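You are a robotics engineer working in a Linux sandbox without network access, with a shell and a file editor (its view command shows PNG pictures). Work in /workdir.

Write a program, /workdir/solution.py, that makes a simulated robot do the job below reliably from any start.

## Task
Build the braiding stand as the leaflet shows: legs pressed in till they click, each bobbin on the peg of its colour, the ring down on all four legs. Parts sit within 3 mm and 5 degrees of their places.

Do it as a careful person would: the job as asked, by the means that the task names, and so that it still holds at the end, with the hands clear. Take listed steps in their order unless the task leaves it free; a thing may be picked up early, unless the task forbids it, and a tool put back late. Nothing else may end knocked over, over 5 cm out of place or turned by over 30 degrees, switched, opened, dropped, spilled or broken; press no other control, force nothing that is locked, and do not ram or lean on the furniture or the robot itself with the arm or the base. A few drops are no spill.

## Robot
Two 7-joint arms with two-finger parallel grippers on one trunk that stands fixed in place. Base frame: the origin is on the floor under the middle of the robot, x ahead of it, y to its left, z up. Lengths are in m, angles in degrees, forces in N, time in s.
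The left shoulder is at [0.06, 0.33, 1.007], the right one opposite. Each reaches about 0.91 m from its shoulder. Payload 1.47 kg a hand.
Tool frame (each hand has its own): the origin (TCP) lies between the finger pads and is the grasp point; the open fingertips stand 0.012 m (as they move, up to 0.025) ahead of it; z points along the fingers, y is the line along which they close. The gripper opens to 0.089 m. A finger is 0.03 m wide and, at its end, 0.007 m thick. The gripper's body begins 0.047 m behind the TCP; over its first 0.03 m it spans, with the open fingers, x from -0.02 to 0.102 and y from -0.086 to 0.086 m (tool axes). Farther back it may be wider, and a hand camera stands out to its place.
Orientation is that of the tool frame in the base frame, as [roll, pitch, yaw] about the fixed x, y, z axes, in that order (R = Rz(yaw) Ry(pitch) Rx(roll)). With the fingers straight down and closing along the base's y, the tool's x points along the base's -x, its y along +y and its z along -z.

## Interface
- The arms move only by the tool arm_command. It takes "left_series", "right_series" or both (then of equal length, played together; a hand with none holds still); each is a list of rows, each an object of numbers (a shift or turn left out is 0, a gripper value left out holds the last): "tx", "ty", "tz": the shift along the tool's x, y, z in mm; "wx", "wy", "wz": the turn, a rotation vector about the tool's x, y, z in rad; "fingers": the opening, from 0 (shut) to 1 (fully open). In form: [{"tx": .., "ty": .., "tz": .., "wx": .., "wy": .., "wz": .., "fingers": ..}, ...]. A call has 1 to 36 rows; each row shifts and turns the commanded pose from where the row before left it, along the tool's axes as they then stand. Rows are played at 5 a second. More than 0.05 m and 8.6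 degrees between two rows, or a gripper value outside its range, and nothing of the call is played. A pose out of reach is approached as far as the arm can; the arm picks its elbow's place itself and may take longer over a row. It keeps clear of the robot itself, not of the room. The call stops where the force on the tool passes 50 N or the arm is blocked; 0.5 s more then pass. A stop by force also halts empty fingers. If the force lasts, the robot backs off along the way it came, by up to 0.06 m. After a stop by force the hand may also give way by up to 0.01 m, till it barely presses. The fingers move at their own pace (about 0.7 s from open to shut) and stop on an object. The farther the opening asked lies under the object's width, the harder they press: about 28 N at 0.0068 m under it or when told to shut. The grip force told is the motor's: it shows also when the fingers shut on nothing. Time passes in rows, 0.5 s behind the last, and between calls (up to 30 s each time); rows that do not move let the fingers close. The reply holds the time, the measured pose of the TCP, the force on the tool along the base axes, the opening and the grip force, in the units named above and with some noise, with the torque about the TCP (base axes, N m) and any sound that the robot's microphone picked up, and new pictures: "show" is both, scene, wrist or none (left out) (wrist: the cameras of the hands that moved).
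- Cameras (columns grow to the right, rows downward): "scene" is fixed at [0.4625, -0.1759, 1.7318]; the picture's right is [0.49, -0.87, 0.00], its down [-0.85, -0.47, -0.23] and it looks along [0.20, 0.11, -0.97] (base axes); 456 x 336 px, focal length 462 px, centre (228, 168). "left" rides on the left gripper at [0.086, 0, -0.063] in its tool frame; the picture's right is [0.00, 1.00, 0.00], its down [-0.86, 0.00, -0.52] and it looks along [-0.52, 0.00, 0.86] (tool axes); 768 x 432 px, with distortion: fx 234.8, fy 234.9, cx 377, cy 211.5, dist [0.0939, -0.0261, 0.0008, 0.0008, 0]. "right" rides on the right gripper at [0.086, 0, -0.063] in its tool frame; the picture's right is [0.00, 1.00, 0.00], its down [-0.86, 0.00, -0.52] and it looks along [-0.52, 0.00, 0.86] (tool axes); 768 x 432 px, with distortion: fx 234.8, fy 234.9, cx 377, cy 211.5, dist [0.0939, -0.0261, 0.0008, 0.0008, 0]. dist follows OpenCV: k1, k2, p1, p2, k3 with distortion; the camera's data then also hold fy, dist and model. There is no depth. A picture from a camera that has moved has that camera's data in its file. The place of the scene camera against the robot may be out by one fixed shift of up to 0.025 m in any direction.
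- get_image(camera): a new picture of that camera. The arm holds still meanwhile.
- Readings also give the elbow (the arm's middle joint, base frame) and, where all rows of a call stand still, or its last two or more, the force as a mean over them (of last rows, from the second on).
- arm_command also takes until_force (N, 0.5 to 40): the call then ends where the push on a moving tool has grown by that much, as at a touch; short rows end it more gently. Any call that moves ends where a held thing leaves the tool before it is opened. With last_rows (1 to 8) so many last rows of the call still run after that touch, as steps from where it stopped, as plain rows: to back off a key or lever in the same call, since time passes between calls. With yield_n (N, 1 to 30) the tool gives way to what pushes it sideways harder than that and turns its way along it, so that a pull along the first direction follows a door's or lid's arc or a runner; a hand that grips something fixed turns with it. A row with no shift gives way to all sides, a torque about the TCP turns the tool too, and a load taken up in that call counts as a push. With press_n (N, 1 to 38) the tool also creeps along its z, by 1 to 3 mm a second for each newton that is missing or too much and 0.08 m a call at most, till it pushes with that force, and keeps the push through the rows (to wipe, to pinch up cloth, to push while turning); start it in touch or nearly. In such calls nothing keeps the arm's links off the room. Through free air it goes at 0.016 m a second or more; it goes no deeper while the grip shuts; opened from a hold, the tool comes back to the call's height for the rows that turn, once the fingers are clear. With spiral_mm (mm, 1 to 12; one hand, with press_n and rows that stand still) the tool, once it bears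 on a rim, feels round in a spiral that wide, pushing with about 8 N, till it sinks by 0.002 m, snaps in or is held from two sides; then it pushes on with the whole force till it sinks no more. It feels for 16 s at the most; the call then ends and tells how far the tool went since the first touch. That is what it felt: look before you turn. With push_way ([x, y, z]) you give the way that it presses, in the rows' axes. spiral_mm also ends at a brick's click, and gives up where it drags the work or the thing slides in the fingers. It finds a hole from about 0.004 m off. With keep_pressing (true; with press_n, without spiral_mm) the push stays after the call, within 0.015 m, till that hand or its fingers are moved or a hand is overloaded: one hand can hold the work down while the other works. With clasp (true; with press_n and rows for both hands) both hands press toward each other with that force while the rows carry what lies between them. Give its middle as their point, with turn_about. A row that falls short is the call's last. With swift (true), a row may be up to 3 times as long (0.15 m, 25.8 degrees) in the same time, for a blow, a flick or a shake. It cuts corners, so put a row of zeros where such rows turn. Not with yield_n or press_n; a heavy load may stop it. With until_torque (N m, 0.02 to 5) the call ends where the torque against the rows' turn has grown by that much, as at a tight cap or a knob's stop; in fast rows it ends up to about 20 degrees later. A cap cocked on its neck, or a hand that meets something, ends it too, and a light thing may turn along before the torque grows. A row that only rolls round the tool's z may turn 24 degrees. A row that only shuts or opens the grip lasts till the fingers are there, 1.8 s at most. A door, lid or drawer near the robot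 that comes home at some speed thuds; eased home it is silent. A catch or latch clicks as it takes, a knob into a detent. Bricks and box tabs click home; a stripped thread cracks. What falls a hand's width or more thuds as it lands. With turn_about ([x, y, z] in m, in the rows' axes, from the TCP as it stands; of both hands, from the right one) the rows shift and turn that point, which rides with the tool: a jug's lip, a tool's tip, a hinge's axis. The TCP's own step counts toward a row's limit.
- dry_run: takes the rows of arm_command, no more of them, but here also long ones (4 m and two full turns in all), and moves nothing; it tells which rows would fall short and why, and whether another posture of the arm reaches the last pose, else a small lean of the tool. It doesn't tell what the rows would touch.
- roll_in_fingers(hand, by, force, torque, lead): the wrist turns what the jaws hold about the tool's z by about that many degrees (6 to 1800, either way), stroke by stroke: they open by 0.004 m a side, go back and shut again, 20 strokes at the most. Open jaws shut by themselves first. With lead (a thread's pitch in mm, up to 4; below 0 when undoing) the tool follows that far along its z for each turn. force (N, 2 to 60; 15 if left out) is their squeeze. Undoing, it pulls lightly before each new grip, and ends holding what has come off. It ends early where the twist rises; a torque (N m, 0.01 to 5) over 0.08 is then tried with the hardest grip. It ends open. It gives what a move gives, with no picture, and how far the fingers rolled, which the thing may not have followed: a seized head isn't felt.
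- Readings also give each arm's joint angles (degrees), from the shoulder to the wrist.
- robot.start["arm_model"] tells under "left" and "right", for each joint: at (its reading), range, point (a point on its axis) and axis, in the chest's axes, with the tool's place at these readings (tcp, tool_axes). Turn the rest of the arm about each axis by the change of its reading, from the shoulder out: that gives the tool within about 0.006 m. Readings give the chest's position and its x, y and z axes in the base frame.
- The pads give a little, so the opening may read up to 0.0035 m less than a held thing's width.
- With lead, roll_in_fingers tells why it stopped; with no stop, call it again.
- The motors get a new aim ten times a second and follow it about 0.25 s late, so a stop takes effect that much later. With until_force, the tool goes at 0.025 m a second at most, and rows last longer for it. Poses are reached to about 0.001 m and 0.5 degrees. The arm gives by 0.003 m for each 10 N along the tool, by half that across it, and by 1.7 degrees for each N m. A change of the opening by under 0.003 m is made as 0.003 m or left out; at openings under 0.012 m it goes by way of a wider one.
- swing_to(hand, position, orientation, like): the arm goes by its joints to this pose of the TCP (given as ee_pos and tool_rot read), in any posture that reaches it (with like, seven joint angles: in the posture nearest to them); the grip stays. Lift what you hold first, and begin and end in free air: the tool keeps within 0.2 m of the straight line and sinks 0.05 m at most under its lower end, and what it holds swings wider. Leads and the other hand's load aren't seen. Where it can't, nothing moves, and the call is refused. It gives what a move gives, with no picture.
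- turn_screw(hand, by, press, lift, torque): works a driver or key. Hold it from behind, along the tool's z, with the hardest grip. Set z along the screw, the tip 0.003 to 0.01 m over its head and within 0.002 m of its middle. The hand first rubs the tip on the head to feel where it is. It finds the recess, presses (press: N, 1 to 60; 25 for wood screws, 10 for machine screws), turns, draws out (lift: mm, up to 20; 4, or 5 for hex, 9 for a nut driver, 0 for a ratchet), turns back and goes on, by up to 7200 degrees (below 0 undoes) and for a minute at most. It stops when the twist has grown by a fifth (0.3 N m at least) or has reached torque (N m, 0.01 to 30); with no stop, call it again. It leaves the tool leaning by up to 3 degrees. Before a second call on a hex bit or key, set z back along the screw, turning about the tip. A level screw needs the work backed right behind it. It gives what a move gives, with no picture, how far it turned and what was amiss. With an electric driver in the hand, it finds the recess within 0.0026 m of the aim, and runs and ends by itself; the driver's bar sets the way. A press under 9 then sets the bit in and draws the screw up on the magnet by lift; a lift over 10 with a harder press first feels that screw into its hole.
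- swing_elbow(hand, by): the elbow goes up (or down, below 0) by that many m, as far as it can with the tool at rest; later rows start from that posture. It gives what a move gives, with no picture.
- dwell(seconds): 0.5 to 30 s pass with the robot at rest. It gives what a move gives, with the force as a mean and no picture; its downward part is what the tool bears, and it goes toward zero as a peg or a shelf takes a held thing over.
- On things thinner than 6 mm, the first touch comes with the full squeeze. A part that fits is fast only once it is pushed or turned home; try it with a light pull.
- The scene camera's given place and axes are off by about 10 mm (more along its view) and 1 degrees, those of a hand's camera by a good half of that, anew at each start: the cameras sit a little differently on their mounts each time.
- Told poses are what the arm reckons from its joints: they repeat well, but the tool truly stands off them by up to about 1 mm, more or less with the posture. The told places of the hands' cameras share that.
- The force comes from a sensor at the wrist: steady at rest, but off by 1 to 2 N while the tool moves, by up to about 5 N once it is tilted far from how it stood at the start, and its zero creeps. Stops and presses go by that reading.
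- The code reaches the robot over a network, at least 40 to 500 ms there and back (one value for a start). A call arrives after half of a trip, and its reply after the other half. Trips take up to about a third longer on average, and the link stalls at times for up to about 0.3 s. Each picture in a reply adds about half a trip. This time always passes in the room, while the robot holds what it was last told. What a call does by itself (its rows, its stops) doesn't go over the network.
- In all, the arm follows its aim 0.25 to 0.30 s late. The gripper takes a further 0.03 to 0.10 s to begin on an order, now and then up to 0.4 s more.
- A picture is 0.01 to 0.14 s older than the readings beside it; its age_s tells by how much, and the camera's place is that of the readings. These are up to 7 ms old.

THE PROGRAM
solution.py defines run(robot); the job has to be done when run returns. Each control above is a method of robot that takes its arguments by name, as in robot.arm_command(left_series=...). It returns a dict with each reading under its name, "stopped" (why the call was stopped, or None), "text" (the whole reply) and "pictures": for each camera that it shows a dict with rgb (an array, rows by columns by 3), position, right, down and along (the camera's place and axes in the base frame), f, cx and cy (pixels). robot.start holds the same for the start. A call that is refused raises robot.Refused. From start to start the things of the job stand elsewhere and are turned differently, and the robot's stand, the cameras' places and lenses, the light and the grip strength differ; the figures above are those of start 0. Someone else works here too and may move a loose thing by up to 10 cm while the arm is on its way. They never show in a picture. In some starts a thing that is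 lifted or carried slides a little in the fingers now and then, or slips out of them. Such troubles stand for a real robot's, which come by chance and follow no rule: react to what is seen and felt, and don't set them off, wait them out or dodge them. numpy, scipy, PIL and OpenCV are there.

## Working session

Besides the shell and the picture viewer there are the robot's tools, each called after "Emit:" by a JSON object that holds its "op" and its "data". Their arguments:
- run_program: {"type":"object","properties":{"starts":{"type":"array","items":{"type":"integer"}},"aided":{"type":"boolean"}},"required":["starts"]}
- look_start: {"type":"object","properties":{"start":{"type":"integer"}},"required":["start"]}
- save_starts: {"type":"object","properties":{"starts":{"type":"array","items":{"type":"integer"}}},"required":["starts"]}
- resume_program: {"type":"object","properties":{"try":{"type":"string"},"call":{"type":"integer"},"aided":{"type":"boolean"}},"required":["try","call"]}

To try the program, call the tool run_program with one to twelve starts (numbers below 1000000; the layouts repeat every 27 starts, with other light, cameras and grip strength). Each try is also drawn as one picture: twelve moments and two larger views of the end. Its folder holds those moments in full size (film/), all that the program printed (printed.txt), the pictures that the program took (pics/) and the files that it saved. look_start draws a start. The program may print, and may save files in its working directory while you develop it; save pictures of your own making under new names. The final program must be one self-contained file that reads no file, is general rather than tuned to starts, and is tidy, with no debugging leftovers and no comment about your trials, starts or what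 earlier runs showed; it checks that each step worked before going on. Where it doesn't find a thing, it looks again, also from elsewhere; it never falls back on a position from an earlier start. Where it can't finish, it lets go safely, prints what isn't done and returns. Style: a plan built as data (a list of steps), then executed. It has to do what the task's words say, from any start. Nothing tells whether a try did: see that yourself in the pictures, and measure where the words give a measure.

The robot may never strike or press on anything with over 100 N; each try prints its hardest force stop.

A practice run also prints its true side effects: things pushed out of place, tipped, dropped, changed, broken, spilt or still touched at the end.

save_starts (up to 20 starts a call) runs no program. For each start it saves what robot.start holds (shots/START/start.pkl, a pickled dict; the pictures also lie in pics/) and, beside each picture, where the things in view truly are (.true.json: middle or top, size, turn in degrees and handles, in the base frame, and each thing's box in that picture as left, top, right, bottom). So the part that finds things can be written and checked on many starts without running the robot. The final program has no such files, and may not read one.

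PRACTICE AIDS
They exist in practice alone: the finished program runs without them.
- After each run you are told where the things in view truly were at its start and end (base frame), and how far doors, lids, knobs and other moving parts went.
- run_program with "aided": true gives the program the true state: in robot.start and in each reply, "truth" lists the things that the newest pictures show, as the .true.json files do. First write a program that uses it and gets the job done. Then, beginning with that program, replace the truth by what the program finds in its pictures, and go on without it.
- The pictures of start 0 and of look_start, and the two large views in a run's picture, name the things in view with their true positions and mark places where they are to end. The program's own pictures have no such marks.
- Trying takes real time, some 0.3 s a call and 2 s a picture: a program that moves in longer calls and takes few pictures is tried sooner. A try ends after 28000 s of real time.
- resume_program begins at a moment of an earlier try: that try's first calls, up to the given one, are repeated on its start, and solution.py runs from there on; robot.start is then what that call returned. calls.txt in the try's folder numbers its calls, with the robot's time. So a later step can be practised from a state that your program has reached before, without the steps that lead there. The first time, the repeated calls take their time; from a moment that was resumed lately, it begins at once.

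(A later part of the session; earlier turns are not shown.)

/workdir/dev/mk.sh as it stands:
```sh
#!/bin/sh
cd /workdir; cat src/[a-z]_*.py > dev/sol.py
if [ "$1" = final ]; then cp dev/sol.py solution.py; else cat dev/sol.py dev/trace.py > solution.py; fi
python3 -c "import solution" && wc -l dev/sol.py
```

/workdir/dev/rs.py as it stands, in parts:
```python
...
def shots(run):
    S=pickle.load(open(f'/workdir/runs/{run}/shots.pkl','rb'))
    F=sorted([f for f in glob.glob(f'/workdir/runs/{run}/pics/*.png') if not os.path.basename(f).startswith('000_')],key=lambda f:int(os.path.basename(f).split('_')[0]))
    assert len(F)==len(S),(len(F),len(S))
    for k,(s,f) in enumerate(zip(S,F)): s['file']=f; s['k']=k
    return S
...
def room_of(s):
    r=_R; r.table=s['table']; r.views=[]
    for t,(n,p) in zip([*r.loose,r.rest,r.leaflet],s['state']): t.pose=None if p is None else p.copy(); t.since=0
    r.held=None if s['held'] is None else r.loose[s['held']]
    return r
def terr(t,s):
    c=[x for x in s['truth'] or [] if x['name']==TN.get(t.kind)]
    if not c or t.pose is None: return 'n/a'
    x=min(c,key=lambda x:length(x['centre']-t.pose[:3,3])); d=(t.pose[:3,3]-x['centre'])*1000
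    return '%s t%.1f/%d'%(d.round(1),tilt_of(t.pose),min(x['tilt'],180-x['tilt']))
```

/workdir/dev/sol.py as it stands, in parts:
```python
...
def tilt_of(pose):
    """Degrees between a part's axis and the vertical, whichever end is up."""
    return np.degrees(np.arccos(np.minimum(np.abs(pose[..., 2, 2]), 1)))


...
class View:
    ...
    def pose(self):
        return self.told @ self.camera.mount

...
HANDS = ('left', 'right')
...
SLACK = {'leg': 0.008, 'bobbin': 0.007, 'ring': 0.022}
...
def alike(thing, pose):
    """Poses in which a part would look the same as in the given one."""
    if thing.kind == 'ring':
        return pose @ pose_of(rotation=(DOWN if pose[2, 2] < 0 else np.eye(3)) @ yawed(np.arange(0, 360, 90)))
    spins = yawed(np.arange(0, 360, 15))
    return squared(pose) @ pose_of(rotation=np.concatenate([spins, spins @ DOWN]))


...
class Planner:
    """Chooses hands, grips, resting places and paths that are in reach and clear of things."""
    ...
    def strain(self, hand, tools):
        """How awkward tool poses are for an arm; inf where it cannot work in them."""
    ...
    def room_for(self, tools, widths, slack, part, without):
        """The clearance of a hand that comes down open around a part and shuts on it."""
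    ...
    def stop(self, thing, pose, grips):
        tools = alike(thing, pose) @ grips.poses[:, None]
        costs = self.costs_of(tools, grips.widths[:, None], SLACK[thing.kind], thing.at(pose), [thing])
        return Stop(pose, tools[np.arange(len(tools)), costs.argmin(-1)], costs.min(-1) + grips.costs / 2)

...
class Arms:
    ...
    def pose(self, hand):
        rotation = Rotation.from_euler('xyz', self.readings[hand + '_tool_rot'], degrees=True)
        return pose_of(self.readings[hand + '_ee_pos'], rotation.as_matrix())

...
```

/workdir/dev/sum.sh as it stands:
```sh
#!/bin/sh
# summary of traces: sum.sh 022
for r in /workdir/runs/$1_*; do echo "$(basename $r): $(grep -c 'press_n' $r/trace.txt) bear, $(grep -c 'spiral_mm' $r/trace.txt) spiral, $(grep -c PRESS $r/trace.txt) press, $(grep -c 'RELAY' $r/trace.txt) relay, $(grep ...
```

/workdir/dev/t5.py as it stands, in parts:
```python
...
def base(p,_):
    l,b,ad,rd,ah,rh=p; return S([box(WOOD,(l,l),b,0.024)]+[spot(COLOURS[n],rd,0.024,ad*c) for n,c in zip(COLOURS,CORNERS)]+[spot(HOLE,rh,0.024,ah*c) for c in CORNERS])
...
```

```bash
cd /workdir; dev/sum.sh 025; for s in 18 20 24 25 26; do echo "=== $s"; cat runs/025_start$s/printed.txt | head -40; grep -n -B3 -A3 "INJECTED" runs/025_start$s/trace.txt | cut -c1-200 | head -50; done
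```

```text
025_start14: 2 bear, 0 spiral, 0 press, 0 relay, 0 lost, real 565.
025_start18: 0 bear, 0 spiral, 0 press, 0 relay, 0 lost, real 564.
025_start19: 0 bear, 0 spiral, 0 press, 0 relay, 1 lost, real 419.
025_start20: 6 bear, 0 spiral, 1 press, 0 relay, 2 lost, real 900.
025_start23: 3 bear, 0 spiral, 0 press, 0 relay, 0 lost, real 1495
025_start24: 0 bear, 0 spiral, 0 press, 4 relay, 2 lost, real 1107
025_start25: 1 bear, 0 spiral, 0 press, 0 relay, 1 lost, real 657.
025_start26: 3 bear, 1 spiral, 1 press, 0 relay, 2 lost, real 1072
=== 18
press in the leg by the green peg: the hand was stopped on its way.
press in the leg by the green peg: the leg has slipped out of the fingers.
press in the leg by the blue peg: the leg has slipped out of the fingers.
press in the leg by the yellow peg: there is no way to bring the leg to its place.
press in the leg by the yellow peg: there is no way to bring the leg to its place.
press in the leg by the yellow peg: there is no way to bring the leg to its place.
press in the leg by the yellow peg: there is no way to bring the leg to its place.
press in the leg by the yellow peg: the fingers have missed the leg.
press in the leg by the yellow peg: there is no way to bring the leg to its place.
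press in the leg by the yellow peg: there is no way to bring the leg to its place.
press in the leg by the yellow peg: there is no way to bring the leg to its place.
press in the leg by the yellow peg: there is no way to bring the leg to its place.
press in the leg by the yellow peg: there is no way to bring the leg to its place.
Not done: press in the leg by the yellow peg; press in the leg by the red peg; put the green bobbin on its peg; put the blue bobbin on its peg; put the yellow bobbin on its peg; put the red bobbin on its peg; check the legs and the bobbins; put the ring down on the legs; check the whole stand; take the hands away.
32-   held 12 0.72 leg err[ 0.6 -0.4  0.4] t0.2/0 chg [ 1.  -0.3 -0.4  0.   0.   0. ]
33-   look 12 
34-   CHOOSE leg right cost 0.1 final [0.5713 0.1026 0.8676|45.0 40.2 -0.0] [0.7073 -0.1879 0.8115|5.0 40.0 -0.1] 0.022
35:   INJECTED DROP leg [0.5917 0.0599 0.8815|39.1 40.1 0.0]
36-43 91s arm_c r 5  [0.5914 0.0606 0.8822|39.2 40.0 -0.2] o30.4 F [-0.2  0.2 -0.9] J  
37-44 92s arm_c r 1  [0.5919 0.0600 0.8807|39.2 39.9 -0.2] o21.7 F [ 0.1 -0.2 -1.2] J  
38-   MISHAP the hand was stopped on its way
--
88-   held 22 0.68 leg err[ 0.9 -0.2 -0.3] t0.1/0 chg [ 0.1 -0.4 -0.4 -0.1  0.   0. ]
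89-   look 22 
90-   CHOOSE leg left cost 0.1 final [0.6877 0.1070 0.8679|-15.1 40.0 0.0] [0.7081 -0.1132 0.8115|-40.4 40.0 0.1] 0.0217
91:   INJECTED DROP leg [0.6994 -0.0207 0.8750|-29.8 40.0 0.1]
92-90 191s arm_c l 14  [0.6996 -0.0202 0.8751|-29.8 40.2 0.1] o30.4 F [-0.4  0.1  0.5] J [  9  39  19  95 -44   8  32] 
93-91 192s arm_c l 1  [0.6991 -0.0206 0.8749|-29.8 40.2 -0.0] o0.0 F [-0.6  0.2  0.3] J  
94-   MISHAP the leg has slipped out of the fingers
=== 20
press in the leg by the green peg: the leg has slipped out of the fingers.
press in the leg by the green peg: the leg is not where it was.
press in the leg by the blue peg: the hand was stopped on its way.
press in the leg by the blue peg: the leg has slipped out of the fingers.
The stand is built.
31-   held 12 0.74 leg err[-1.7 -2.1  0.8] t0.1/0 chg [-0.8 -0.4  0.  -0.1 -0.2  0. ]
32-   look 12 
33-   CHOOSE leg right cost 0.1 final [0.5698 0.1530 0.8676|44.9 40.0 0.2] [0.7238 -0.1388 0.8117|9.6 40.0 0.3] 0.0221
34:   INJECTED DROP leg [0.7238 -0.1388 0.8617|9.6 40.0 0.3]
35-42 93s arm_c r 30  [0.7256 -0.1357 0.8664|9.4 40.4 1.1] o28.8 F [1.  2.8 4.9] J [ 14  32  -2 106 -36   0  39] 
36-43 94s arm_c r 1  [0.7248 -0.1385 0.8611|9.6 40.2 0.4] o0.0 F [-0.1  0.1 -0.1] J  
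37-   MISHAP the leg has slipped out of the fingers
--
131-   held 30 0.6 leg err[-1.1 -1.4  0.2] t0.1/0 chg [-1.1 -2.7 -0.   0.  -0.  -0. ]
132-   look 30 
133-   CHOOSE leg left cost 1.9 final [0.6269 0.1561 0.8680|-15.0 40.0 0.1] [0.7248 -0.0573 0.8113|-23.9 40.1 -0.0] 0.0216
134:   INJECTED DROP leg [0.6513 0.1027 0.8913|-17.3 40.0 0.1]
135-128 250s arm_c l 7  [0.6508 0.1029 0.8912|-17.4 39.9 0.4] o30.4 F [ 0.   0.2 -0.3] J  
136-129 251s arm_c l 1  [0.6507 0.1026 0.8914|-17.5 40.0 0.5] o16.0 F [ 0.2  0.7 -0.2] J  
137-   MISHAP the hand was stopped on its way
138-   CHOOSE leg left cost 1.9 final [0.6507 0.1026 0.8914|-17.5 40.0 0.5] [0.7248 -0.0573 0.8113|-23.9 40.1 -0.0] 0.0216
139:   INJECTED DROP leg [0.7248 -0.0573 0.8613|-23.9 40.1 -0.0]
140-131 256s arm_c l 17  [0.7249 -0.0575 0.8621|-24.1 40.2 -0.1] o25.6 F [ 0.6  0.2 -0.2] J [ 16  47  15  82 -47  14  42] 
141-132 257s arm_c l 1  [0.7249 -0.0574 0.8619|-24.1 40.2 -0.1] o0.0 F [ 0.7  0.1 -0.3] J  
142-   MISHAP the leg has slipped out of the fingers
=== 24
press in the leg by the yellow peg: the hand was stopped on its way.
press in the leg by the yellow peg: the leg has slipped out of the fingers.
put the blue bobbin on its peg: the blue bobbin has slipped out of the fingers.
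put the blue bobbin on its peg: the blue bobbin has slipped out of the fingers.
put the yellow bobbin on its peg: the yellow bobbin has slipped out of the fingers.
put the yellow bobbin on its peg: the yellow bobbin is not where it was.
put the red bobbin on its peg: the red bobbin has slipped out of the fingers.
The stand is built.
88-   held 21 0.7 leg err[ 1.  -0.2 -0.7] t0.1/0 chg [ 1.3 -0.   0.   0.1  0.  -0. ]
89-   look 21 
90-   CHOOSE leg right cost 0.1 final [0.7439 0.0532 0.8661|30.1 40.0 -0.2] [0.6051 -0.2369 0.8112|2.6 39.9 -0.1] 0.0217
91:   INJECTED DROP leg [0.6103 -0.2262 0.8712|3.6 39.9 -0.1]
92-91 194s arm_c r 28  [0.6115 -0.2265 0.8714|3.6 39.9 0.4] o30.4 F [ 0.1  0.1 -0.4] J [ 21  15 -20 124 -97  -6  99] 
93-92 195s arm_c r 1  [0.6114 -0.2262 0.8711|3.6 39.9 0.5] o21.7 F [-0.6  0.4  1.6] J  
94-   MISHAP the hand was stopped on its way
--
201-   held 42 0.68 blue bobbin err[-0.  -1.6 -0.6] t0.1/0 chg [ 0.3 -1.1  0.   0.   0.  -0. ]
202-   look 42 
203-   CHOOSE blue bobbin left cost 0.6 final [0.6227 -0.0099 0.8361|-30.0 50.1 -0.1] [0.7375 -0.1366 0.7995|-59.4 50.0 -0.2] 0.0357
204:   INJECTED DROP blue bobbin [0.6460 -0.0356 0.8663|-35.9 50.1 -0.0]
205-185 393s arm_c l 5  [0.6464 -0.0359 0.8663|-35.8 50.1 -0.4] o44.5 F [ 0.8  0.5 -0.1] J  
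206-186 395s arm_c l 1  [0.6460 -0.0361 0.8662|-35.8 50.1 -0.5] o0.0 F [0.5 0.5 0.2] J  
207-   MISHAP the blue bobbin has slipped out of the fingers
--
245-   held 51 0.66 blue bobbin err[ 0.3 -0.4 -0.9] t90.0/90 chg [ 0.8  0.4  0.   0.  -0.  -0. ]
246-   look 51 
247-   CHOOSE blue bobbin left cost 2.7 final [0.6623 0.1644 0.8236|59.3 -30.0 -0.1] [0.7306 -0.1336 0.7925|-44.8 60.0 -0.3] 0.0357
248:   INJECTED DROP blue bobbin [0.7097 -0.0419 0.8437|-12.7 32.3 -0.2]
249-223 477s arm_c l 19  [0.7107 -0.0422 0.8439|-12.8 32.4 -0.1] o44.8 F [ 0.4  0.4 -0.1] J [ 12  49  25  80 -54  30  54] 
250-224 478s arm_c l 1  [0.7108 -0.0420 0.8439|-12.7 32.4 -0.2] o0.0 F [ 0.6  0.6 -0.2] J  
251-   MISHAP the blue bobbin has slipped out of the fingers
=== 25
press in the leg by the blue peg: the leg has slipped out of the fingers.
press in the leg by the red peg: the hand was stopped on its way.
press in the leg by the red peg: the leg is not where it was.
press in the leg by the red peg: the leg has slipped out of the fingers.
press in the leg by the red peg: there is no way to bring the leg to its place.
press in the leg by the red peg: there is no way to bring the leg to its place.
press in the leg by the red peg: there is no way to bring the leg to its place.
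press in the leg by the red peg: there is no way to bring the leg to its place.
press in the leg by the red peg: there is no way to bring the leg to its place.
press in the leg by the red peg: there is no way to bring the leg to its place.
press in the leg by the red peg: there is no way to bring the leg to its place.
Not done: press in the leg by the red peg; put the green bobbin on its peg; put the blue bobbin on its peg; put the yellow bobbin on its peg; put the red bobbin on its peg; check the legs and the bobbins; put the ring down on the legs; check the whole stand; take the hands away.
57-   held 17 0.69 leg err[-0.6  0.7 -1.3] t0.3/0 chg [ 0.   0.8 -1.3  0.  -0.1 -0. ]
58-   look 17 
59-   CHOOSE leg left cost 0.1 final [0.6273 0.2067 0.8669|-15.2 39.8 0.2] [0.7244 -0.0046 0.8118|-24.4 40.0 -0.2] 0.0216
60:   INJECTED DROP leg [0.6568 0.1433 0.8918|-17.9 39.9 0.1]
61-64 133s arm_c l 7  [0.6567 0.1433 0.8914|-17.9 39.8 0.1] o30.5 F [0.3 0.3 0.1] J  
62-65 135s arm_c l 1  [0.6565 0.1429 0.8917|-17.9 39.9 0.0] o0.0 F [0.2 0.4 0. ] J  
63-   MISHAP the leg has slipped out of the fingers
--
138-   held 32 0.68 leg err[-0.2  0.6 -0.7] t0.3/0 chg [-0.4  0.9 -0.3 -0.  -0.  -0. ]
139-   look 32 
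140-   CHOOSE leg left cost 0.1 final [0.7441 0.2066 0.8674|-15.2 39.7 0.0] [0.6482 -0.0184 0.8107|-24.8 40.0 -0.1] 0.0216
141:   INJECTED DROP leg [0.7257 0.1639 0.8907|-17.0 39.8 0.0]
142-133 275s arm_c l 5  [0.7257 0.1635 0.8913|-16.8 39.9 -0.0] o30.5 F [0.  0.5 0. ] J  
143-134 276s arm_c l 1  [0.7254 0.1640 0.8905|-16.8 39.8 -0.0] o22.4 F [ 0.1  0.7 -0.1] J  
144-   MISHAP the hand was stopped on its way
--
181-   held 38 0.68 leg err[1.7 1.7 1.3] t89.7/89 chg [ 0.2  2.8  0.6  0.   0.  -0.1]
182-   look 38 
183-   CHOOSE leg right cost 1.8 final [0.5731 0.0024 0.8437|149.9 -29.0 -13.8] [0.6321 -0.0274 0.8364|28.7 60.0 -0.3] 0.0219
184:   INJECTED DROP leg [0.6321 -0.0274 0.8864|28.7 60.0 -0.3]
185-169 354s arm_c r 31  [0.6314 -0.0268 0.8862|28.7 59.8 -0.1] o30.5 F [ 1.7 -1.2  0.5] J [ -5  38  43 125  22 -40 -38] 
186-170 355s arm_c r 1  [0.6317 -0.0271 0.8861|28.7 59.8 -0.2] o0.0 F [ 1.6 -0.9  0.6] J  
187-   MISHAP the leg has slipped out of the fingers
=== 26
press in the leg by the blue peg: the hand was stopped on its way.
press in the leg by the blue peg: things are not quite as they seemed.
press in the leg by the blue peg: the leg is not where it was.
press in the leg by the yellow peg: the leg lies otherwise than it seemed to.
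press in the leg by the yellow peg: the leg lies otherwise than it seemed to.
press in the leg by the yellow peg: the leg lies otherwise than it seemed to.
press in the leg by the yellow peg: the leg lies otherwise than it seemed to.
press in the leg by the yellow peg: the fingers were stopped on the way to the leg.
press in the leg by the red peg: the leg has slipped out of the fingers.
press in the leg by the red peg: there is no way to bring the leg to its place.
press in the leg by the red peg: there is no way to bring the leg to its place.
press in the leg by the red peg: there is no way to bring the leg to its place.
press in the leg by the red peg: the leg lies otherwise than it seemed to.
press in the leg by the red peg: the leg lies otherwise than it seemed to.
press in the leg by the red peg: the leg has slipped out of the fingers.
The stand is built.
60-   held 17 0.69 leg err[-2.  -0.3  0.1] t0.6/0 chg [-0.  -0.5 -0.8  0.1 -0.1 -0. ]
61-   look 17 
62-   CHOOSE leg left cost 0.1 final [0.5680 0.1580 0.8678|-14.9 39.4 0.1] [0.7009 -0.0511 0.8120|-27.2 39.9 -0.1] 0.0216
63:   INJECTED DROP leg [0.5761 0.1066 0.8720|-17.2 39.3 0.0]
64-67 126s arm_c l 5  [0.5756 0.1070 0.8720|-17.1 39.5 0.1] o30.4 F [ 1.4  0.3 -2.6] J  
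65-68 127s arm_c l 1  [0.5756 0.1070 0.8720|-17.1 39.5 0.1] o21.6 F [ 1.7  0.8 -2.5] J  
66-   MISHAP the hand was stopped on its way
--
223-   held 47 0.7 leg err[-1.2 -0.5 -0. ] t0.2/0 chg [ 0.3 -0.6 -0.2 -0.  -0.  -0. ]
224-   look 47 
225-   CHOOSE leg left cost 0.1 final [0.7424 0.1569 0.8670|-15.2 39.9 0.3] [0.6252 -0.0453 0.8116|-40.0 40.0 0.1] 0.0216
226:   INJECTED DROP leg [0.6956 0.0760 0.8916|-25.1 39.9 0.2]
227-205 418s arm_c l 10  [0.6951 0.0755 0.8919|-25.1 40.0 0.2] o30.4 F [ 1.7 -0.6 -2.4] J [  9  28  11 110 -17   1   9]  heard: thud
228-206 420s arm_c l 1  [0.6954 0.0758 0.8921|-25.1 40.0 0.1] o0.0 F [ 1.5 -0.2 -2.8] J  
229-   MISHAP the leg has slipped out of the fingers
--
280-   held 60 0.22 leg err[-0.4  1.3  0.6] t82.8/83 chg [0. 0. 0. 0. 0. 0.]
281-   look 60 
282-   CHOOSE leg left cost 0.6 final [0.7082 0.0238 0.8366|-72.6 -18.0 34.4] [0.6115 -0.0397 0.8381|-27.1 60.0 0.0] 0.0216
283:   INJECTED DROP leg [0.6461 0.0037 0.8864|-47.8 24.5 15.6]
284-250 523s arm_c l 15  [0.6458 0.0035 0.8863|-48.0 24.2 15.6] o30.4 F [ 0.7  1.1 -2.4] J [ 28  28   1 103 -22  22   3] 
285-251 524s arm_c l 1  [0.6459 0.0034 0.8867|-48.0 24.3 15.6] o0.0 F [ 0.7  0.8 -2. ] J  
286-   MISHAP the leg has slipped out of the fingers
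```

```bash
cd /workdir; cat dev/rs.py dev/lp.py dev/trace.py; sed -n 1,339p src/a_shapes.py
```

```text
"""replay shots of a run"""
from data import *
import cv2,json
TN=dict(ring='braiding ring',leg='stand leg',board='leg board',bobbin='braiding bobbin',base='braiding stand base')
def shots(run):
    S=pickle.load(open(f'/workdir/runs/{run}/shots.pkl','rb'))
    F=sorted([f for f in glob.glob(f'/workdir/runs/{run}/pics/*.png') if not os.path.basename(f).startswith('000_')],key=lambda f:int(os.path.basename(f).split('_')[0]))
    assert len(F)==len(S),(len(F),len(S))
    for k,(s,f) in enumerate(zip(S,F)): s['file']=f; s['k']=k
    return S
def view_of(s,cam=None):
    p=dict(s['pic']); p['rgb']=cv2.imread(s['file'])[:,:,::-1].copy()
    return View(p,cam or Camera(*s['cam']),s['tool'],s['opening'],s['k'])
_R=Room()
def room_of(s):
    r=_R; r.table=s['table']; r.views=[]
    for t,(n,p) in zip([*r.loose,r.rest,r.leaflet],s['state']): t.pose=None if p is None else p.copy(); t.since=0
    r.held=None if s['held'] is None else r.loose[s['held']]
    return r
def terr(t,s):
    c=[x for x in s['truth'] or [] if x['name']==TN.get(t.kind)]
    if not c or t.pose is None: return 'n/a'
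    x=min(c,key=lambda x:length(x['centre']-t.pose[:3,3])); d=(t.pose[:3,3]-x['centre'])*1000
    return '%s t%.1f/%d'%(d.round(1),tilt_of(t.pose),min(x['tilt'],180-x['tilt']))
from hd import *
import time
np.set_printoptions(precision=0,suppress=True)
sh={'left':np.array([0.06,0.33,1.007]),'right':np.array([0.06,-0.33,1.007])}; P=None
for run in sys.argv[1:]:
    H=held_shots(run)
    for i,s in enumerate(H):
        if not s['first'] or i+1>=len(H) or H[i+1]['first']: continue
        j=i
        while j+1<len(H) and not H[j+1]['first']: j+=1
        r=room_of(s); r.front=r.base.pose[0,3]-0.1; P=P or Planner(r,sh); t=time.time()
        path=np.array(P.low_path(s['hand'],s['tool'],H[j]['tool'],s['opening'],inverse(s['post'])@s['tool']))
        a,b=s['tool'][:3,3],H[j]['tool'][:3,3]; side=((path[:,:3,3]-a)@unit(np.cross(UP,b-a)))
        print(run,s['name'],'%.1fs'%(time.time()-t),len(path),'old %.0f'%(1000*H[i+1]['tool'][2,3]),'from %.0f to %.0f'%(a[2]*1000,b[2]*1000),'bow %.0f'%(1000*side[np.abs(side).argmax()]),(path[np.linspace(0,len(path)-1,9).astype(int),2,3]*1000))


# ===== DEV TRACE =====
import pickle as _pk, time as _tm, traceback as _tb, os as _os
np.set_printoptions(precision=1, suppress=True, linewidth=200)
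_T = {'truth': {}, 'f': None, 'b': None, 'shots': []}
_TN = dict(ring='braiding ring', leg='stand leg', board='leg board', bobbin='braiding bobbin', base='braiding stand base')
def _log(*a):
    print(*a, file=_T['f'], flush=True)
def _pd(T): return '[%.4f %.4f %.4f|%.1f %.1f %.1f]' % (*T[:3, 3], *angles_of(T))
class _Proxy:
    def __init__(s, r): s._r = r; s.start = r.start; s.Refused = r.Refused; s.n = 0
    def __getattr__(s, name):
        f = getattr(s._r, name)
        def call(**k):
            s.n += 1
            try: rep = f(**k)
            except s._r.Refused as e: _log(s.n, name, 'REFUSED', e); raise
            if name == 'get_image': _T['truth'] = rep.get('truth'); _T['pic'] = rep['pictures'][k['camera']]
            elif name == 'dry_run':
                if 'fall short' in rep['text']: _log(s.n, 'DRY', rep['text'][:260].replace('\n', ' '))
            else:
                h = k.get('hand') or ('left' if 'left_series' in k else 'right')
                T = pose_of(rep[h + '_ee_pos'], Rotation.from_euler('xyz', rep[h + '_tool_rot'], degrees=True).as_matrix())
                ex = [x for x in rep['text'].split('\n') if x.startswith(('heard', 'the ')) and 'joints allow' not in x]
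                o = {a: v for a, v in k.items() if a in ('until_force', 'press_n', 'spiral_mm')}
                _log(s.n, '%.0fs' % rep['time_s'], name[:5], h[0], len(k.get(h + '_series', [])), o or '', _pd(T), 'o%.1f' % (1000 * rep[h + '_opening']), 'F', np.array(rep[h + '_wrist_force']),
                     'J', np.array(rep[h + '_joint angles']).astype(int) if name != 'arm_command' or len(k[h + '_series']) > 9 and not o else '', (rep['stopped'] or '')[11:110], *[x[:90] for x in ex])
            return rep
        return call
def _err(t):
    c = [x for x in _T['truth'] or [] if x['name'] == _TN.get(t.kind)]
    if t.pose is None: return t.name + ' LOST'
    if not c: return '%s %s t%.0f' % (t.name, t.pose[:3, 3] * 1000, tilt_of(t.pose))
    x = min(c, key=lambda x: length(x['centre'] - t.pose[:3, 3])); d = (t.pose[:3, 3] - x['centre']) * 1000
    if t.shape.flat: d[2] = (t.pose[2, 3] - 0.74) * 1000
    return '%s err%s t%.1f/%d' % (t.name, d, tilt_of(t.pose), min(x['tilt'], 180 - x['tilt'])) + (' y%.1f' % ((yaw_of(t.pose) - x['yaw'] + 45) % 90 - 45) if t.kind in ('ring', 'base') else '')
def _wrap(cls, name, before=None, after=None):
    f = getattr(cls, name)
    def g(self, *a, **k):
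        if before: before(self, *a, **k)
        r = f(self, *a, **k)
        if after: after(self, r, *a, **k)
        return r
    setattr(cls, name, g)
def _state(room): return [(t.name, None if t.pose is None else t.pose.copy()) for t in [*room.loose, room.rest, room.leaflet]]
def _snap(b, v, hand):
    _T['shots'].append(dict(pic=_T['pic'], truth=_T['truth'], hand=hand, tool=b.arms.pose(hand), opening=b.arms.opening(hand), cam=copy(b.cameras[hand]), table=b.room.table,
                            held=b.room.loose.index(b.room.held) if b.room.held else None, state=_state(b.room), call=b.robot.n))
_wrap(Builder, 'snap', after=_snap)
_wrap(Room, 'fit_held', before=lambda r, v, t: _T.update(pre=r.held.pose.copy()), after=lambda r, ok, v, t: _log('   held', v.number, round(ok, 2), _err(r.held), 'chg', gap(_T['pre'], r.held.pose) * np.repeat([1000, 57.3], 3)))
_wrap(Room, 'take_in', before=lambda r, v, f: _T.update(miss=r.missing()), after=lambda r, c, v, f: _log('   look', v.number, '; '.join(('' if t in c else '?') + _err(t) for t in f), *['LOST ' + t.name for t in r.missing() if t not in _T['miss']]))
_wrap(Room, 'find', after=lambda r, ok, t: _log('   find', len(r.views_of(t)), _err(t)))
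_wrap(Room, 'calibrate', after=lambda r, ok, v: _log('   calib', ok, _err(r.base), r.table, [gap(np.eye(4), c.mount) * np.repeat([1000, 57.3], 3) for c in _T['b'].cameras.values()]))
_wrap(Builder, 'choose', after=lambda b, r, *a: r[0] and _log('   CHOOSE', r[1].name, r[0].hand, 'cost %.1f' % r[0].cost, 'final' if r[0].final else 'RELAY', _pd(r[0].take), _pd(r[0].put), r[0].width))
_wrap(Builder, 'slide_in', before=lambda b, t, d: _log('   slide_in', _pd(t)))
_wrap(Builder, 'press', before=lambda b, t, s: _log('   PRESS', s.name, np.array(b.misfit(t, s)) * [1000, 1000, 1], s in b.clicked))
_wrap(Builder, '__init__', after=lambda b, *a: _T.update(b=b))
_attempt, _run = attempt, run
def attempt(b, step):
    _log('==', step.title); ok = _attempt(b, step)
    if step.action.__name__ == 'inspect' and b.room.base.pose is not None:
        _log('   misfits', *[np.array(b.misfit(b.occupant(s), s)) * [1000, 1000, 1] for s in step.arguments[0] if b.occupant(s)], 'clicked', len(b.clicked))
    return ok
_init = Mishap.__init__
Mishap.__init__ = lambda s, m: (_init(s, m), _log('   MISHAP', m))[0]
def run(robot):
    _T['f'] = open('trace.txt', 'w'); t = _tm.time()
    try: _run(_Proxy(robot))
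    except Exception: _log(_tb.format_exc()); print(_tb.format_exc()[-700:])
    _log('real', _tm.time() - t, 'cpu', _tm.process_time())
    for s in _T['shots']: s['pic'] = {k: v for k, v in s['pic'].items() if k != 'rgb'}; s['cam'] = (s['cam'].mount, s['cam'].tint)
    _pk.dump(_T['shots'], open('shots.pkl', 'wb'))
"""Builds the braiding stand: four legs, then four bobbins, then the ring.

The hand cameras are first calibrated on the base. Every part is found by fitting a model of
its shape to the pictures, and is looked at again before it is taken and before it is put in.
Grips and paths are chosen against the same models. Lengths are in m, forces in N, and poses
are 4 x 4 matrices in the base frame.
"""
import itertools
from copy import copy
from dataclasses import dataclass, replace

import cv2
import numpy as np
from scipy.ndimage import gaussian_filter1d
from scipy.spatial.transform import Rotation

UP = np.array([0.0, 0.0, 1.0])
RANDOM = np.random.default_rng(0)


# ---------------------------------------------------------------------------------- geometry

def turned(vector):
    """The rotation matrix of a rotation vector."""
    return Rotation.from_rotvec(vector).as_matrix()


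def pose_of(position=(0, 0, 0), rotation=np.eye(3)):
    """One pose, or a stack of them."""
    position, rotation = np.asarray(position, float), np.asarray(rotation, float)
    pose = np.zeros(np.broadcast_shapes(position.shape[:-1], rotation.shape[:-2]) + (4, 4))
    pose[..., :3, :3], pose[..., :3, 3], pose[..., 3, 3] = rotation, position, 1
    return pose


def inverse(pose):
    return np.linalg.inv(pose)


def placed(pose, points):
    """Points given in a frame, seen from outside that frame."""
    return points @ pose[..., :3, :3].swapaxes(-1, -2) + pose[..., None, :3, 3]


def shifted(pose, by):
    moved = pose.copy()
    moved[..., :3, 3] += by
    return moved


def nudged(pose, step):
    """A pose shifted by step[:3] and turned about its own origin by step[3:]."""
    return pose_of(pose[..., :3, 3] + step[..., :3], turned(step[..., 3:]) @ pose[..., :3, :3])


def gap(pose, target):
    """The step that nudges a pose onto a target."""
    twist = Rotation.from_matrix(target[:3, :3] @ pose[:3, :3].T).as_rotvec()
    return np.r_[target[:3, 3] - pose[:3, 3], twist]


def length(vectors):
    return np.sqrt(np.einsum('...i,...i', vectors, vectors))


def unit(vectors):
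    return vectors / np.maximum(length(vectors), 1e-9)[..., None]


def tilt_of(pose):
    """Degrees between a part's axis and the vertical, whichever end is up."""
    return np.degrees(np.arccos(np.minimum(np.abs(pose[..., 2, 2]), 1)))


def slant_of(pose):
    """Degrees between a part's axis and the vertical or the level, whichever is nearer."""
    return np.minimum(tilt_of(pose), 90 - tilt_of(pose))


def levelled(pose):
    """The nearest pose that stands upright or lies flat."""
    axis, tilt = pose[:3, 2] * np.sign(pose[2, 2] or 1), tilt_of(pose)
    return nudged(pose, np.r_[0, 0, 0, unit(np.cross(axis, UP)) * np.radians(tilt - 90 * (tilt > 45))])


def yaw_of(pose):
    return np.degrees(np.arctan2(pose[..., 1, 0], pose[..., 0, 0]))


def yawed(degrees):
    return turned(np.multiply.outer(np.radians(degrees), UP))


def on_level(pose, height):
    """A pose set upright at a height."""
    return pose_of((*pose[:2, 3], height), yawed(yaw_of(pose)))


# ------------------------------------------------------------------------------------ shapes

TABLE, WOOD, WALNUT, RED, GREEN, BLUE, YELLOW, HOLE, PRINT = range(9)
COLOURS = {'green': GREEN, 'blue': BLUE, 'yellow': YELLOW, 'red': RED}


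@dataclass
class Solid:
    """A cylinder along z, or a box, in the frame of its part."""
    paint: int
    centre: np.ndarray
    half: np.ndarray
    round: bool
    bore: float = 0.0
    outlined: bool = True

    def distance(self, points):
        offset = np.abs(points - self.centre)
        beyond = offset - self.half
        if self.round:
            radius = np.hypot(offset[..., 0], offset[..., 1])
            radial = radius - self.half[0]
            if self.bore:
                radial = np.maximum(radial, self.bore - radius)
            beyond = np.stack([radial, beyond[..., 2]], -1)
        return length(np.maximum(beyond, 0)) + np.minimum(beyond.max(-1), 0)

    def entry(self, eye, rays):
        """How many ray lengths from the eye each ray meets the solid; inf for a miss."""
        eye = eye - self.centre
        rays = np.where(np.abs(rays) < 1e-9, 1e-9, rays)
        near = (-np.sign(rays) * self.half - eye) / rays
        far = (np.sign(rays) * self.half - eye) / rays
        near, far = near.max(-1), far.min(-1)
        if self.round:
            square = (rays[..., :2] ** 2).sum(-1)
            middle = -(rays[..., :2] @ eye[:2]) / square
            miss = eye[:2] @ eye[:2] - square * middle ** 2
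            spread = np.sqrt(np.maximum(self.half[0] ** 2 - miss, 0) / square)
            near, far = np.maximum(near, middle - spread), np.minimum(far, middle + spread)
            if self.bore:
                spread = np.sqrt(np.maximum(self.bore ** 2 - miss, 0) / square)
                near = np.where(np.abs(near - middle) < spread, middle + spread, near)
        return np.where((near < far) & (near > 0), near, np.inf)

    def border(self, fractions):
        """Points around the middle of the side wall, and the wall's normals there."""
        if self.round:
            normals = yawed(360 * fractions)[:, :, 0]
            return self.centre + normals * self.half[0], normals
        side, along = np.divmod(4 * fractions, 1)
        axes = yawed(90 * side)
        spots = axes[:, :, 0] + axes[:, :, 1] * (1.7 * along[:, None] - 0.85)
        return self.centre + spots * self.half, axes[:, :, 0]

    def skin(self, count):
        """Random points on the wall and both ends, their normals and the area of each."""
        wall, normals = self.border(RANDOM.random(count))
        wall = wall + np.outer(RANDOM.uniform(-1, 1, count), self.half * UP)
        flat = RANDOM.uniform(-1, 1, (count, 3)) * self.half * [1, 1, 0] + self.centre
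        flat = flat[self.distance(flat) <= 0]
        ends = np.outer(RANDOM.choice([-1, 1], len(flat)), UP)
        girth = (np.pi if self.round else 4) * (self.half[0] + self.half[1])
        areas = np.r_[np.full(count, girth * 2 * self.half[2]),
                      np.full(len(flat), 8 * self.half[0] * self.half[1])]
        return np.vstack([wall, flat + ends * self.half]), np.vstack([normals, ends]), areas

    def outline(self, eye, creases):
        """Points of the silhouette seen from the eye, with tangents and outward directions.

        With `creases`, the edges that face the eye are given too.
        """
        pieces = []
        for end in (-1, 1):
            rim = end * self.half * UP
            count = int(np.clip(500 * self.half[0] / length(self.centre + rim - eye), 20, 80))
            wall, normals = self.border((np.arange(count) + 0.5) / count)
            wall_seen = ((eye - wall) * normals).sum(1) > 0
            end_seen = end * (eye[2] - self.centre[2]) > self.half[2]
            keep = wall_seen | end_seen if creases else wall_seen != end_seen
            pieces.append((wall[keep] + rim, np.cross(UP, normals[keep]), normals[keep]))
        x, y, _ = eye - self.centre
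        if self.round and self.half[2] > 0.005 and np.hypot(x, y) > 1.3 * self.half[0]:
            heights = np.arange(0.002 - self.half[2], self.half[2] - 0.001, 0.003)
            for side in (-1, 1):
                angle = np.arctan2(y, x) + side * np.arccos(self.half[0] / np.hypot(x, y))
                normal = np.tile([np.cos(angle), np.sin(angle), 0], (len(heights), 1))
                line = self.centre + normal * self.half[0] + np.outer(heights, UP)
                pieces.append((line, 0 * normal + UP, normal))
        return [np.vstack(column) for column in zip(*pieces)]


def cylinder(paint, radius, bottom, top, at=(0, 0), **options):
    bottom, top = sorted((bottom, top))
    return Solid(paint, np.array([*at, (bottom + top) / 2]),
                 np.array([radius, radius, (top - bottom) / 2]), True, **options)


def box(paint, size, bottom, top, at=(0, 0), **options):
    return Solid(paint, np.array([*at, (bottom + top) / 2]),
                 np.array([*size, top - bottom]) / 2, False, **options)


def spot(paint, radius, height, at=(0, 0)):
    """A round mark on a face: a coloured disc or the mouth of a hole."""
    return cylinder(paint, radius, height - 0.0001, height + 0.0001, at)


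class Shape:
    """What a kind of part looks like (solids) and what the hand must keep clear of (hull)."""

    def __init__(self, solids, hull, keys=(), flat=False):
        self.solids, self.hull, self.keys, self.flat = solids, hull, keys, flat
        self.radius = max(length(np.abs(solid.centre) + solid.half) for solid in solids)
        signs = np.array(list(itertools.product((-1, 1), repeat=3)))
        self.corners = np.vstack([solid.centre + signs * solid.half for solid in solids])
        columns = []
        for solid in solids:
            points, normals, areas = solid.skin(1000)
            bare = np.ones(len(points), bool) if not flat else normals[:, 2] > -0.5
            for other in solids:
                bare &= other.distance(points + 0.00005 * normals) > 0
            weight = 8 if solid.paint == HOLE else 4 if solid.paint in keys else 1
            columns.append((points[bare], normals[bare], np.full(bare.sum(), solid.paint), weight * areas[bare]))
        points, normals, paints, weights = (np.concatenate(column) for column in zip(*columns))
        drawn = np.searchsorted(np.cumsum(weights), (np.arange(160) + 0.5) / 160 * weights.sum())
        self.points, self.normals, self.paints = points[drawn], normals[drawn], paints[drawn]


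CORNERS = [np.array(corner) for corner in [(1, -1), (1, 1), (-1, -1), (-1, 1)]]
HOLES = [0.0389 * corner for corner in CORNERS]
PEGS = {name: 0.0742 * corner for name, corner in zip(COLOURS, CORNERS)}
BASE_TOP, PEG_TOP = 0.024, 0.046
LEG_RADIUS, LEG_END, LEG_SHOULDER = 0.0108, 0.0585, 0.0435
BOBBIN_RADIUS, BOBBIN_END = 0.0178, 0.02
RING_RADIUS, RING_BORE, RING_FACE = 0.08, 0.029, 0.009
LEG_SEAT, BOBBIN_SEAT, RING_SEAT = 0.067, 0.044, 0.118
BOARD_TOP, RAIL_TOP, RAIL_OFFSET, LEG_STORED = 0.011, 0.031, 0.036, 0.0735
SLOTS = (-0.087, -0.029, 0.029, 0.087)
REST_TOP, LEAFLET_SLOPE = 0.027, 54


def base_shape():
    plate = box(WOOD, (0.1996, 0.1996), 0.001, BASE_TOP)
    pegs = [cylinder(WOOD, 0.004, BASE_TOP, PEG_TOP, at, outlined=False) for at in PEGS.values()]
    marks = [spot(COLOURS[name], 0.0213, BASE_TOP, at) for name, at in PEGS.items()]
    marks += [spot(HOLE, 0.0078, BASE_TOP, at) for at in HOLES]
    return Shape([plate, *pegs, *marks], [plate, *pegs], tuple(COLOURS.values()), flat=True)


def board_shape():
    solids = [box(WOOD, (0.244, 0.136), 0, BOARD_TOP), box(WOOD, (0.238, 0.036), 0, RAIL_TOP, (0, RAIL_OFFSET))]
    pins = [cylinder(WOOD, 0.004, BOARD_TOP, 0.025, (x, -0.034)) for x in SLOTS]
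    return Shape(solids, solids + pins, (WOOD,), flat=True)


def rest_shape():
    plate = box(WOOD, (0.17, 0.17), 0, 0.011)
    rails = [box(WOOD, (0.15, 0.014), 0, REST_TOP, (0, y)) for y in (-0.058, 0.058)]
    rails += [box(WOOD, (0.014, 0.15), 0, REST_TOP, (x, 0)) for x in (-0.058, 0.058)]
    return Shape([plate], [plate, *rails], flat=True)


def leaflet_shape():
    sheet = [box(PRINT, (0.33, 0.44), -0.004, 0, (0.165, 0))]
    return Shape(sheet, sheet, flat=True)


def leg_shape():
    solids = [cylinder(WALNUT, LEG_RADIUS, -LEG_SHOULDER, LEG_SHOULDER)]
    solids += [cylinder(WALNUT, 0.008, end * LEG_SHOULDER, end * LEG_END) for end in (-1, 1)]
    return Shape(solids, [cylinder(WALNUT, LEG_RADIUS, -LEG_END, LEG_END)], (WALNUT,))


def bobbin_shape(paint):
    solids = [cylinder(paint, 0.0163, -0.0128, 0.0128)]
    for end in (-1, 1):
        solids += [cylinder(WOOD, BOBBIN_RADIUS, end * 0.0128, end * 0.0185),
                   cylinder(WOOD, 0.016, end * 0.0185, end * BOBBIN_END, outlined=False),
                   spot(HOLE, 0.0043, end * BOBBIN_END)]
    return Shape(solids, [cylinder(WOOD, BOBBIN_RADIUS, -BOBBIN_END, BOBBIN_END)], (paint,))


def ring_shape():
    rim = cylinder(WOOD, 0.0797, -0.0074, 0.0074, bore=RING_BORE)
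    faces = cylinder(WOOD, 0.078, -RING_FACE, RING_FACE, bore=0.031, outlined=False)
    holes = [spot(HOLE, 0.0079, end * RING_FACE, at) for at in HOLES for end in (-1, 1)]
    return Shape([rim, faces, *holes], [cylinder(WOOD, RING_RADIUS, -RING_FACE, RING_FACE, bore=RING_BORE)], (HOLE,))


class Thing:
    """A part in the room. Its pose is None while it is not known where it is."""

    def __init__(self, name, kind, shape):
        self.name, self.kind, self.shape = name, kind, shape
        self.pose = None
        self.since = 0  # the first picture that shows it where it is now
        self.given_up = False  # looked for from everywhere in vain
        self.riders = {}  # the parts that stand on it, with their poses in its frame

    def at(self, pose):
        """A stand-in for the thing, at another pose."""
        stand_in = copy(self)
        stand_in.pose = pose
        return stand_in

    def distance(self, points):
        local = placed(inverse(self.pose), points)
        return np.min([solid.distance(local) for solid in self.shape.hull], 0)

    def laden_shape(self):
        """Its shape together with the parts that stand on it."""
        solids = [replace(solid, centre=solid.centre + pose[:3, 3])
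                  for rider, pose in self.riders.items() for solid in rider.shape.solids]
        keys = {key for thing in [self, *self.riders] for key in thing.shape.keys} - {WOOD, HOLE}
        return Shape(self.shape.solids + solids, self.shape.hull, sorted(keys), True) if solids else self.shape

    def entry(self, eye, rays):
        """The distance to this thing along each ray, and the paint met there."""
        local = inverse(self.pose)
        eye, rays = placed(local, eye[None])[0], rays @ local[:3, :3].T
        entries = np.array([solid.entry(eye, rays) for solid in self.shape.solids])
        return entries.min(0), np.array([solid.paint for solid in self.shape.solids])[entries.argmin(0)]


def hand_balls(opening):
    """Balls (x, y, z, radius) in the tool frame that cover fingers, gripper, camera and wrist."""
    half = 500 * opening
    out = np.sqrt(55 ** 2 - (half - 9) ** 2) - 42
    balls = [(92, 0, -73, 22), (70, 0, -92, 16), (50, 0, -108, 16), (0, 0, -90, 31),
             (0, 0, -165, 42), (0, 0, -205, 47), (0, 0, -247, 55), (0, 0, -290, 55)]
    for side in (-1, 1):
        for z, radius in ((9, 3.8), (3, 4), (-4, 4.7), (-12, 5.4), (-21, 6)):
            balls += [(x, side * (half + radius), out + z, radius) for x in np.linspace(radius - 15.8, 15.8 - radius, 4)]
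        root, knuckle = np.array([half + 12, out - 30]), np.array([42 + 0.75 * half, 1.5 * out - 61.5])
        for y, z in (root, (root + knuckle) / 2, knuckle, (knuckle + [35, -100]) / 2):
            balls.append((0, side * y, z, 12))
        balls += [(x, side * y, -58, 13) for x in (-11, 11) for y in (11, 33)]
        balls += [(0, side * 22, -90, 31), (0, side * 16, -125, 38)]
        balls += [(-47, side * 7, z, 16) for z in (-86, -101)]
    return np.array(balls) / 1000
```

```bash
cd /workdir/dev; cat > q1.py <<'E'
from rs import *
np.set_printoptions(precision=1,suppress=True,linewidth=200)
sh={'left':np.array([0.06,0.33,1.007]),'right':np.array([0.06,-0.33,1.007])}; P=None
for run in sys.argv[1:]:
    S=shots(run); s=S[-1]
    print('==',run)
    for x in s['truth']: 
        if x['name'] in ('stand leg','braiding stand base','leg board','braiding bobbin'): print('  ',x['name'],np.array(x['centre'])*1000,x['tilt'],x['yaw'])
    seen=[]
    for s in S[::-1][:25]:
        r=room_of(s); P=P or Planner(r,sh)
        if r.base.pose is None: continue
        for i,t in enumerate(r.legs):
            if t.pose is None or t is r.held or tilt_of(t.pose)<20 or i in seen: continue
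            seen.append(i)
            g=P.grips['leg']; tools=alike(t,t.pose)@g.poses[:,None]
            st=np.array([P.strain(h,tools) for h in HANDS]); us=np.isfinite(st).any(0)
            room=P.room_for(tools[us],np.broadcast_to(g.widths[:,None],us.shape)[us],SLACK['leg'],t,[t])
            st0=P.stop(t,t.pose,g)
            print(s['k'],terr(t,s),t.pose[:3,3]*1000,'axis',t.pose[:3,2]*10,'reachable',us.sum(),'best room mm',np.sort(room)[-3:]*1000,'finite',np.isfinite(st0.costs).sum(1))
E
python3 q1.py 025_start14 025_start18 025_start19 025_start25; python3 - <<'E'
import cv2,glob,numpy as np
ims=[]
for s in (14,18,19,25):
    f=sorted(glob.glob(f'/workdir/runs/025_start{s}/film/*'))
    print(f[-3:])
E
```

```text
== 025_start14
   braiding stand base [ 677. -109.  763.] 0 -83.0
   braiding bobbin [688.  90. 771.] 0 11.0
   braiding bobbin [508. -17. 760.] 0 -43.0
   braiding bobbin [775.  73. 771.] 0 -15.0
   braiding bobbin [629.  88. 771.] 0 -38.0
   stand leg [533.  26. 751.] 90 45.0
   stand leg [ 720. -143.  807.] 0 -120.0
   stand leg [712. -66. 807.] 0 -104.0
   stand leg [ 643. -152.  807.] 0 -110.0
   leg board [657. 123. 755.] 0 -89.0
29 [-1.  -0.4  1.3] t89.9/90 [532.   25.6 752.3] axis [ 7.1 -7.   0. ] reachable 2095 best room mm [2.3 4.2 4.2] finite [11 14]
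== 025_start18
   braiding stand base [ 671. -155.  763.] 0 -89.0
   braiding bobbin [689.  36. 771.] 0 10.0
   braiding bobbin [ 524. -159.  760.] 0 -170.0
   braiding bobbin [747.  36. 771.] 0 60.0
   braiding bobbin [632.  36. 771.] 0 -30.0
   stand leg [607. -45. 751.] 90 -89.0
   stand leg [ 711. -193.  807.] 0 -102.0
   stand leg [630. -22. 751.] 90 -88.0
   stand leg [ 710. -115.  807.] 0 -117.0
57 [ 0.8 -0.6 -0.1] t90.0/90 [630.8 -22.6 750.9] axis [-10.   -0.4   0. ] reachable 1004 best room mm [2.6 2.6 2.7] finite [10 14]
45 [ 1.6 -1.9  4.6] t83.3/90 [608.6 -46.9 755.6] axis [ 9.9 -0.1  1.2] reachable 994 best room mm [-5.2 -5.2 -5.1] finite [0 0]
== 025_start19
   braiding stand base [718. -56. 763.] 0 -92.0
   braiding bobbin [739. 136. 771.] 0 10.0
   braiding bobbin [747. 300. 760.] 0 40.0
   braiding bobbin [797. 136. 771.] 0 60.0
   braiding bobbin [682. 137. 771.] 0 -38.0
   stand leg [681.  64. 751.] 90 93.0
   stand leg [789. -93. 775.] 90 -140.0
   stand leg [893.  99. 751.] 90 12.0
   stand leg [755. -96. 807.] 0 -114.0
   leg board [710. 170. 755.] 0 -90.0
30 [ 0.2 -3.  -0.7] t90.0/90 [681.2  61.  750.3] axis [-10.   -0.6   0. ] reachable 883 best room mm [-2.5 -1.  -0.6] finite [0 0]
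30 [ 1.1 -5.9 -4. ] t89.9/90 [790.1 -98.9 771. ] axis [ 6.5 -7.6 -0. ] reachable 789 best room mm [-5.  -5.  -4.5] finite [0 0]
30 [ 0.4  0.2 -0.7] t90.0/90 [893.4  99.2 750.3] axis [-2.1  9.8 -0. ] reachable 20 best room mm [-7.3 -5.5 -5.5] finite [0 0]
== 025_start25
   braiding stand base [695. -52. 763.] 0 -79.0
   braiding bobbin [688. 135. 771.] 0 3.0
   braiding bobbin [525. -25. 760.] 0 -92.0
   braiding bobbin [747. 135. 771.] 0 66.0
   braiding bobbin [631. 136. 771.] 0 -40.0
   stand leg [741. -83. 807.] 0 -112.0
   stand leg [726.  -6. 807.] 0 -133.0
   stand leg [664. -97. 807.] 0 -112.0
   stand leg [705. -42. 775.] 90 -102.0
   leg board [660. 170. 755.] 0 -90.0
37 [0.7 0.3 2.3] t84.5/90 [600.7  -6.7 777.3] axis [ 9.2 -3.8  1. ] reachable 1113 best room mm [6.  6.2 8. ] finite [23 28]
['/workdir/runs/025_start14/film/09_279s.png', '/workdir/runs/025_start14/film/10_330s.png', '/workdir/runs/025_start14/film/11_374s.png']
['/workdir/runs/025_start18/film/09_293s.png', '/workdir/runs/025_start18/film/10_368s.png', '/workdir/runs/025_start18/film/11_430s.png']
['/workdir/runs/025_start19/film/09_220s.png', '/workdir/runs/025_start19/film/10_259s.png', '/workdir/runs/025_start19/film/11_291s.png']
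['/workdir/runs/025_start25/film/09_326s.png', '/workdir/runs/025_start25/film/10_391s.png', '/workdir/runs/025_start25/film/11_483s.png']
```

```bash
cd /workdir; python3 - <<'E'
import cv2,glob,numpy as np
ims=[]
for s in (14,18,19,25):
    f=sorted(glob.glob(f'/workdir/runs/025_start{s}/film/*'))[-1]
    im=cv2.imread(f); print(im.shape); ims.append(cv2.resize(im,(640,480)))
cv2.imwrite('v/f25.png',np.vstack([np.hstack(ims[:2]),np.hstack(ims[2:])]))
E
```

```text
(400, 640, 3)
(400, 640, 3)
(400, 640, 3)
(400, 640, 3)
```

View /workdir/v/f25.png

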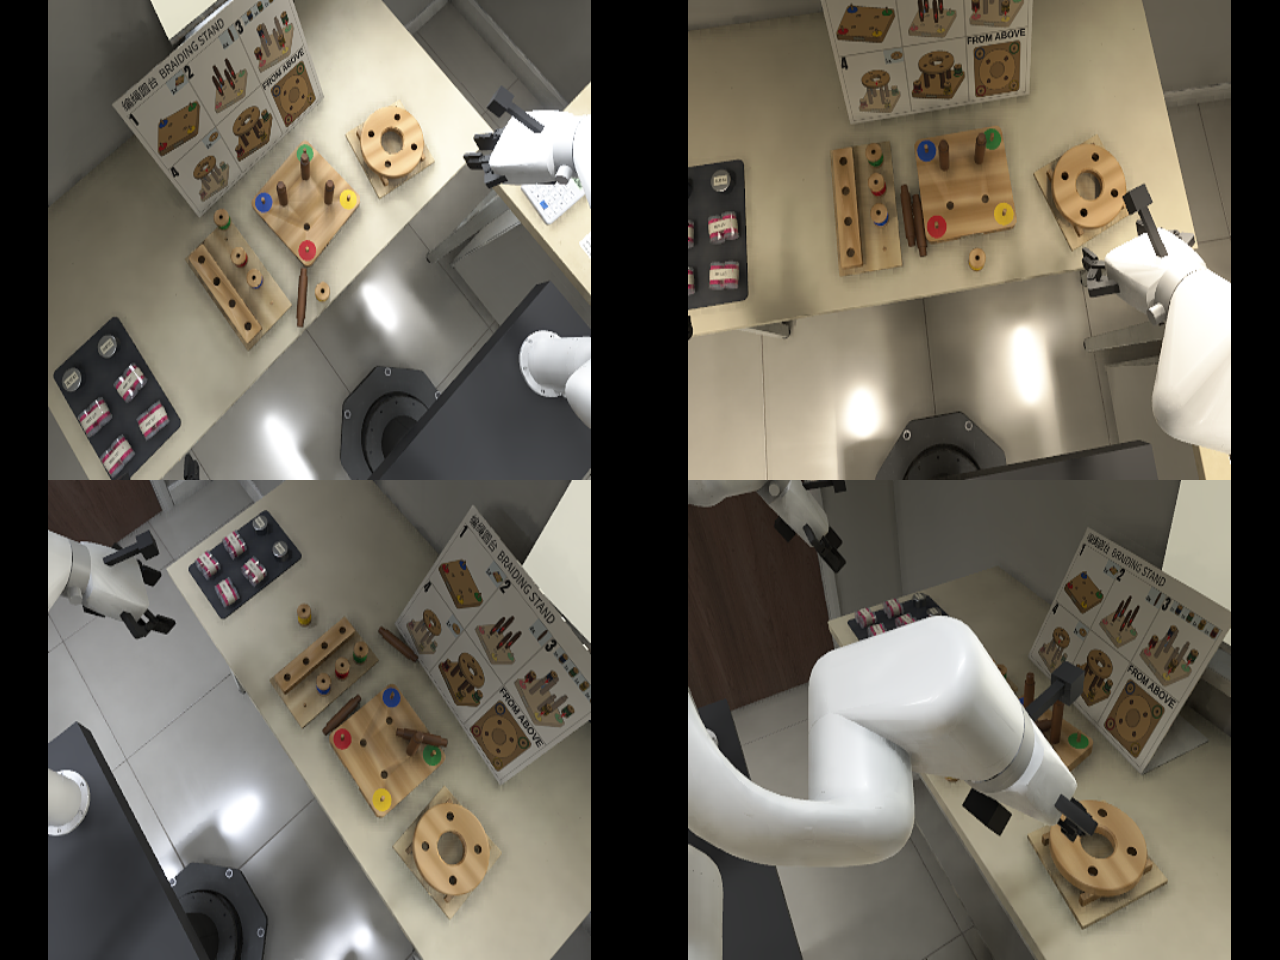

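```bash
cd /workdir/dev; ./mk.sh; tail -3 ../solution.py
```

```text
1860 dev/sol.py
    _log('real', _tm.time() - t, 'cpu', _tm.process_time())
    for s in _T['shots']: s['pic'] = {k: v for k, v in s['pic'].items() if k != 'rgb'}; s['cam'] = (s['cam'].mount, s['cam'].tint)
    _pk.dump(_T['shots'], open('shots.pkl', 'wb'))
```

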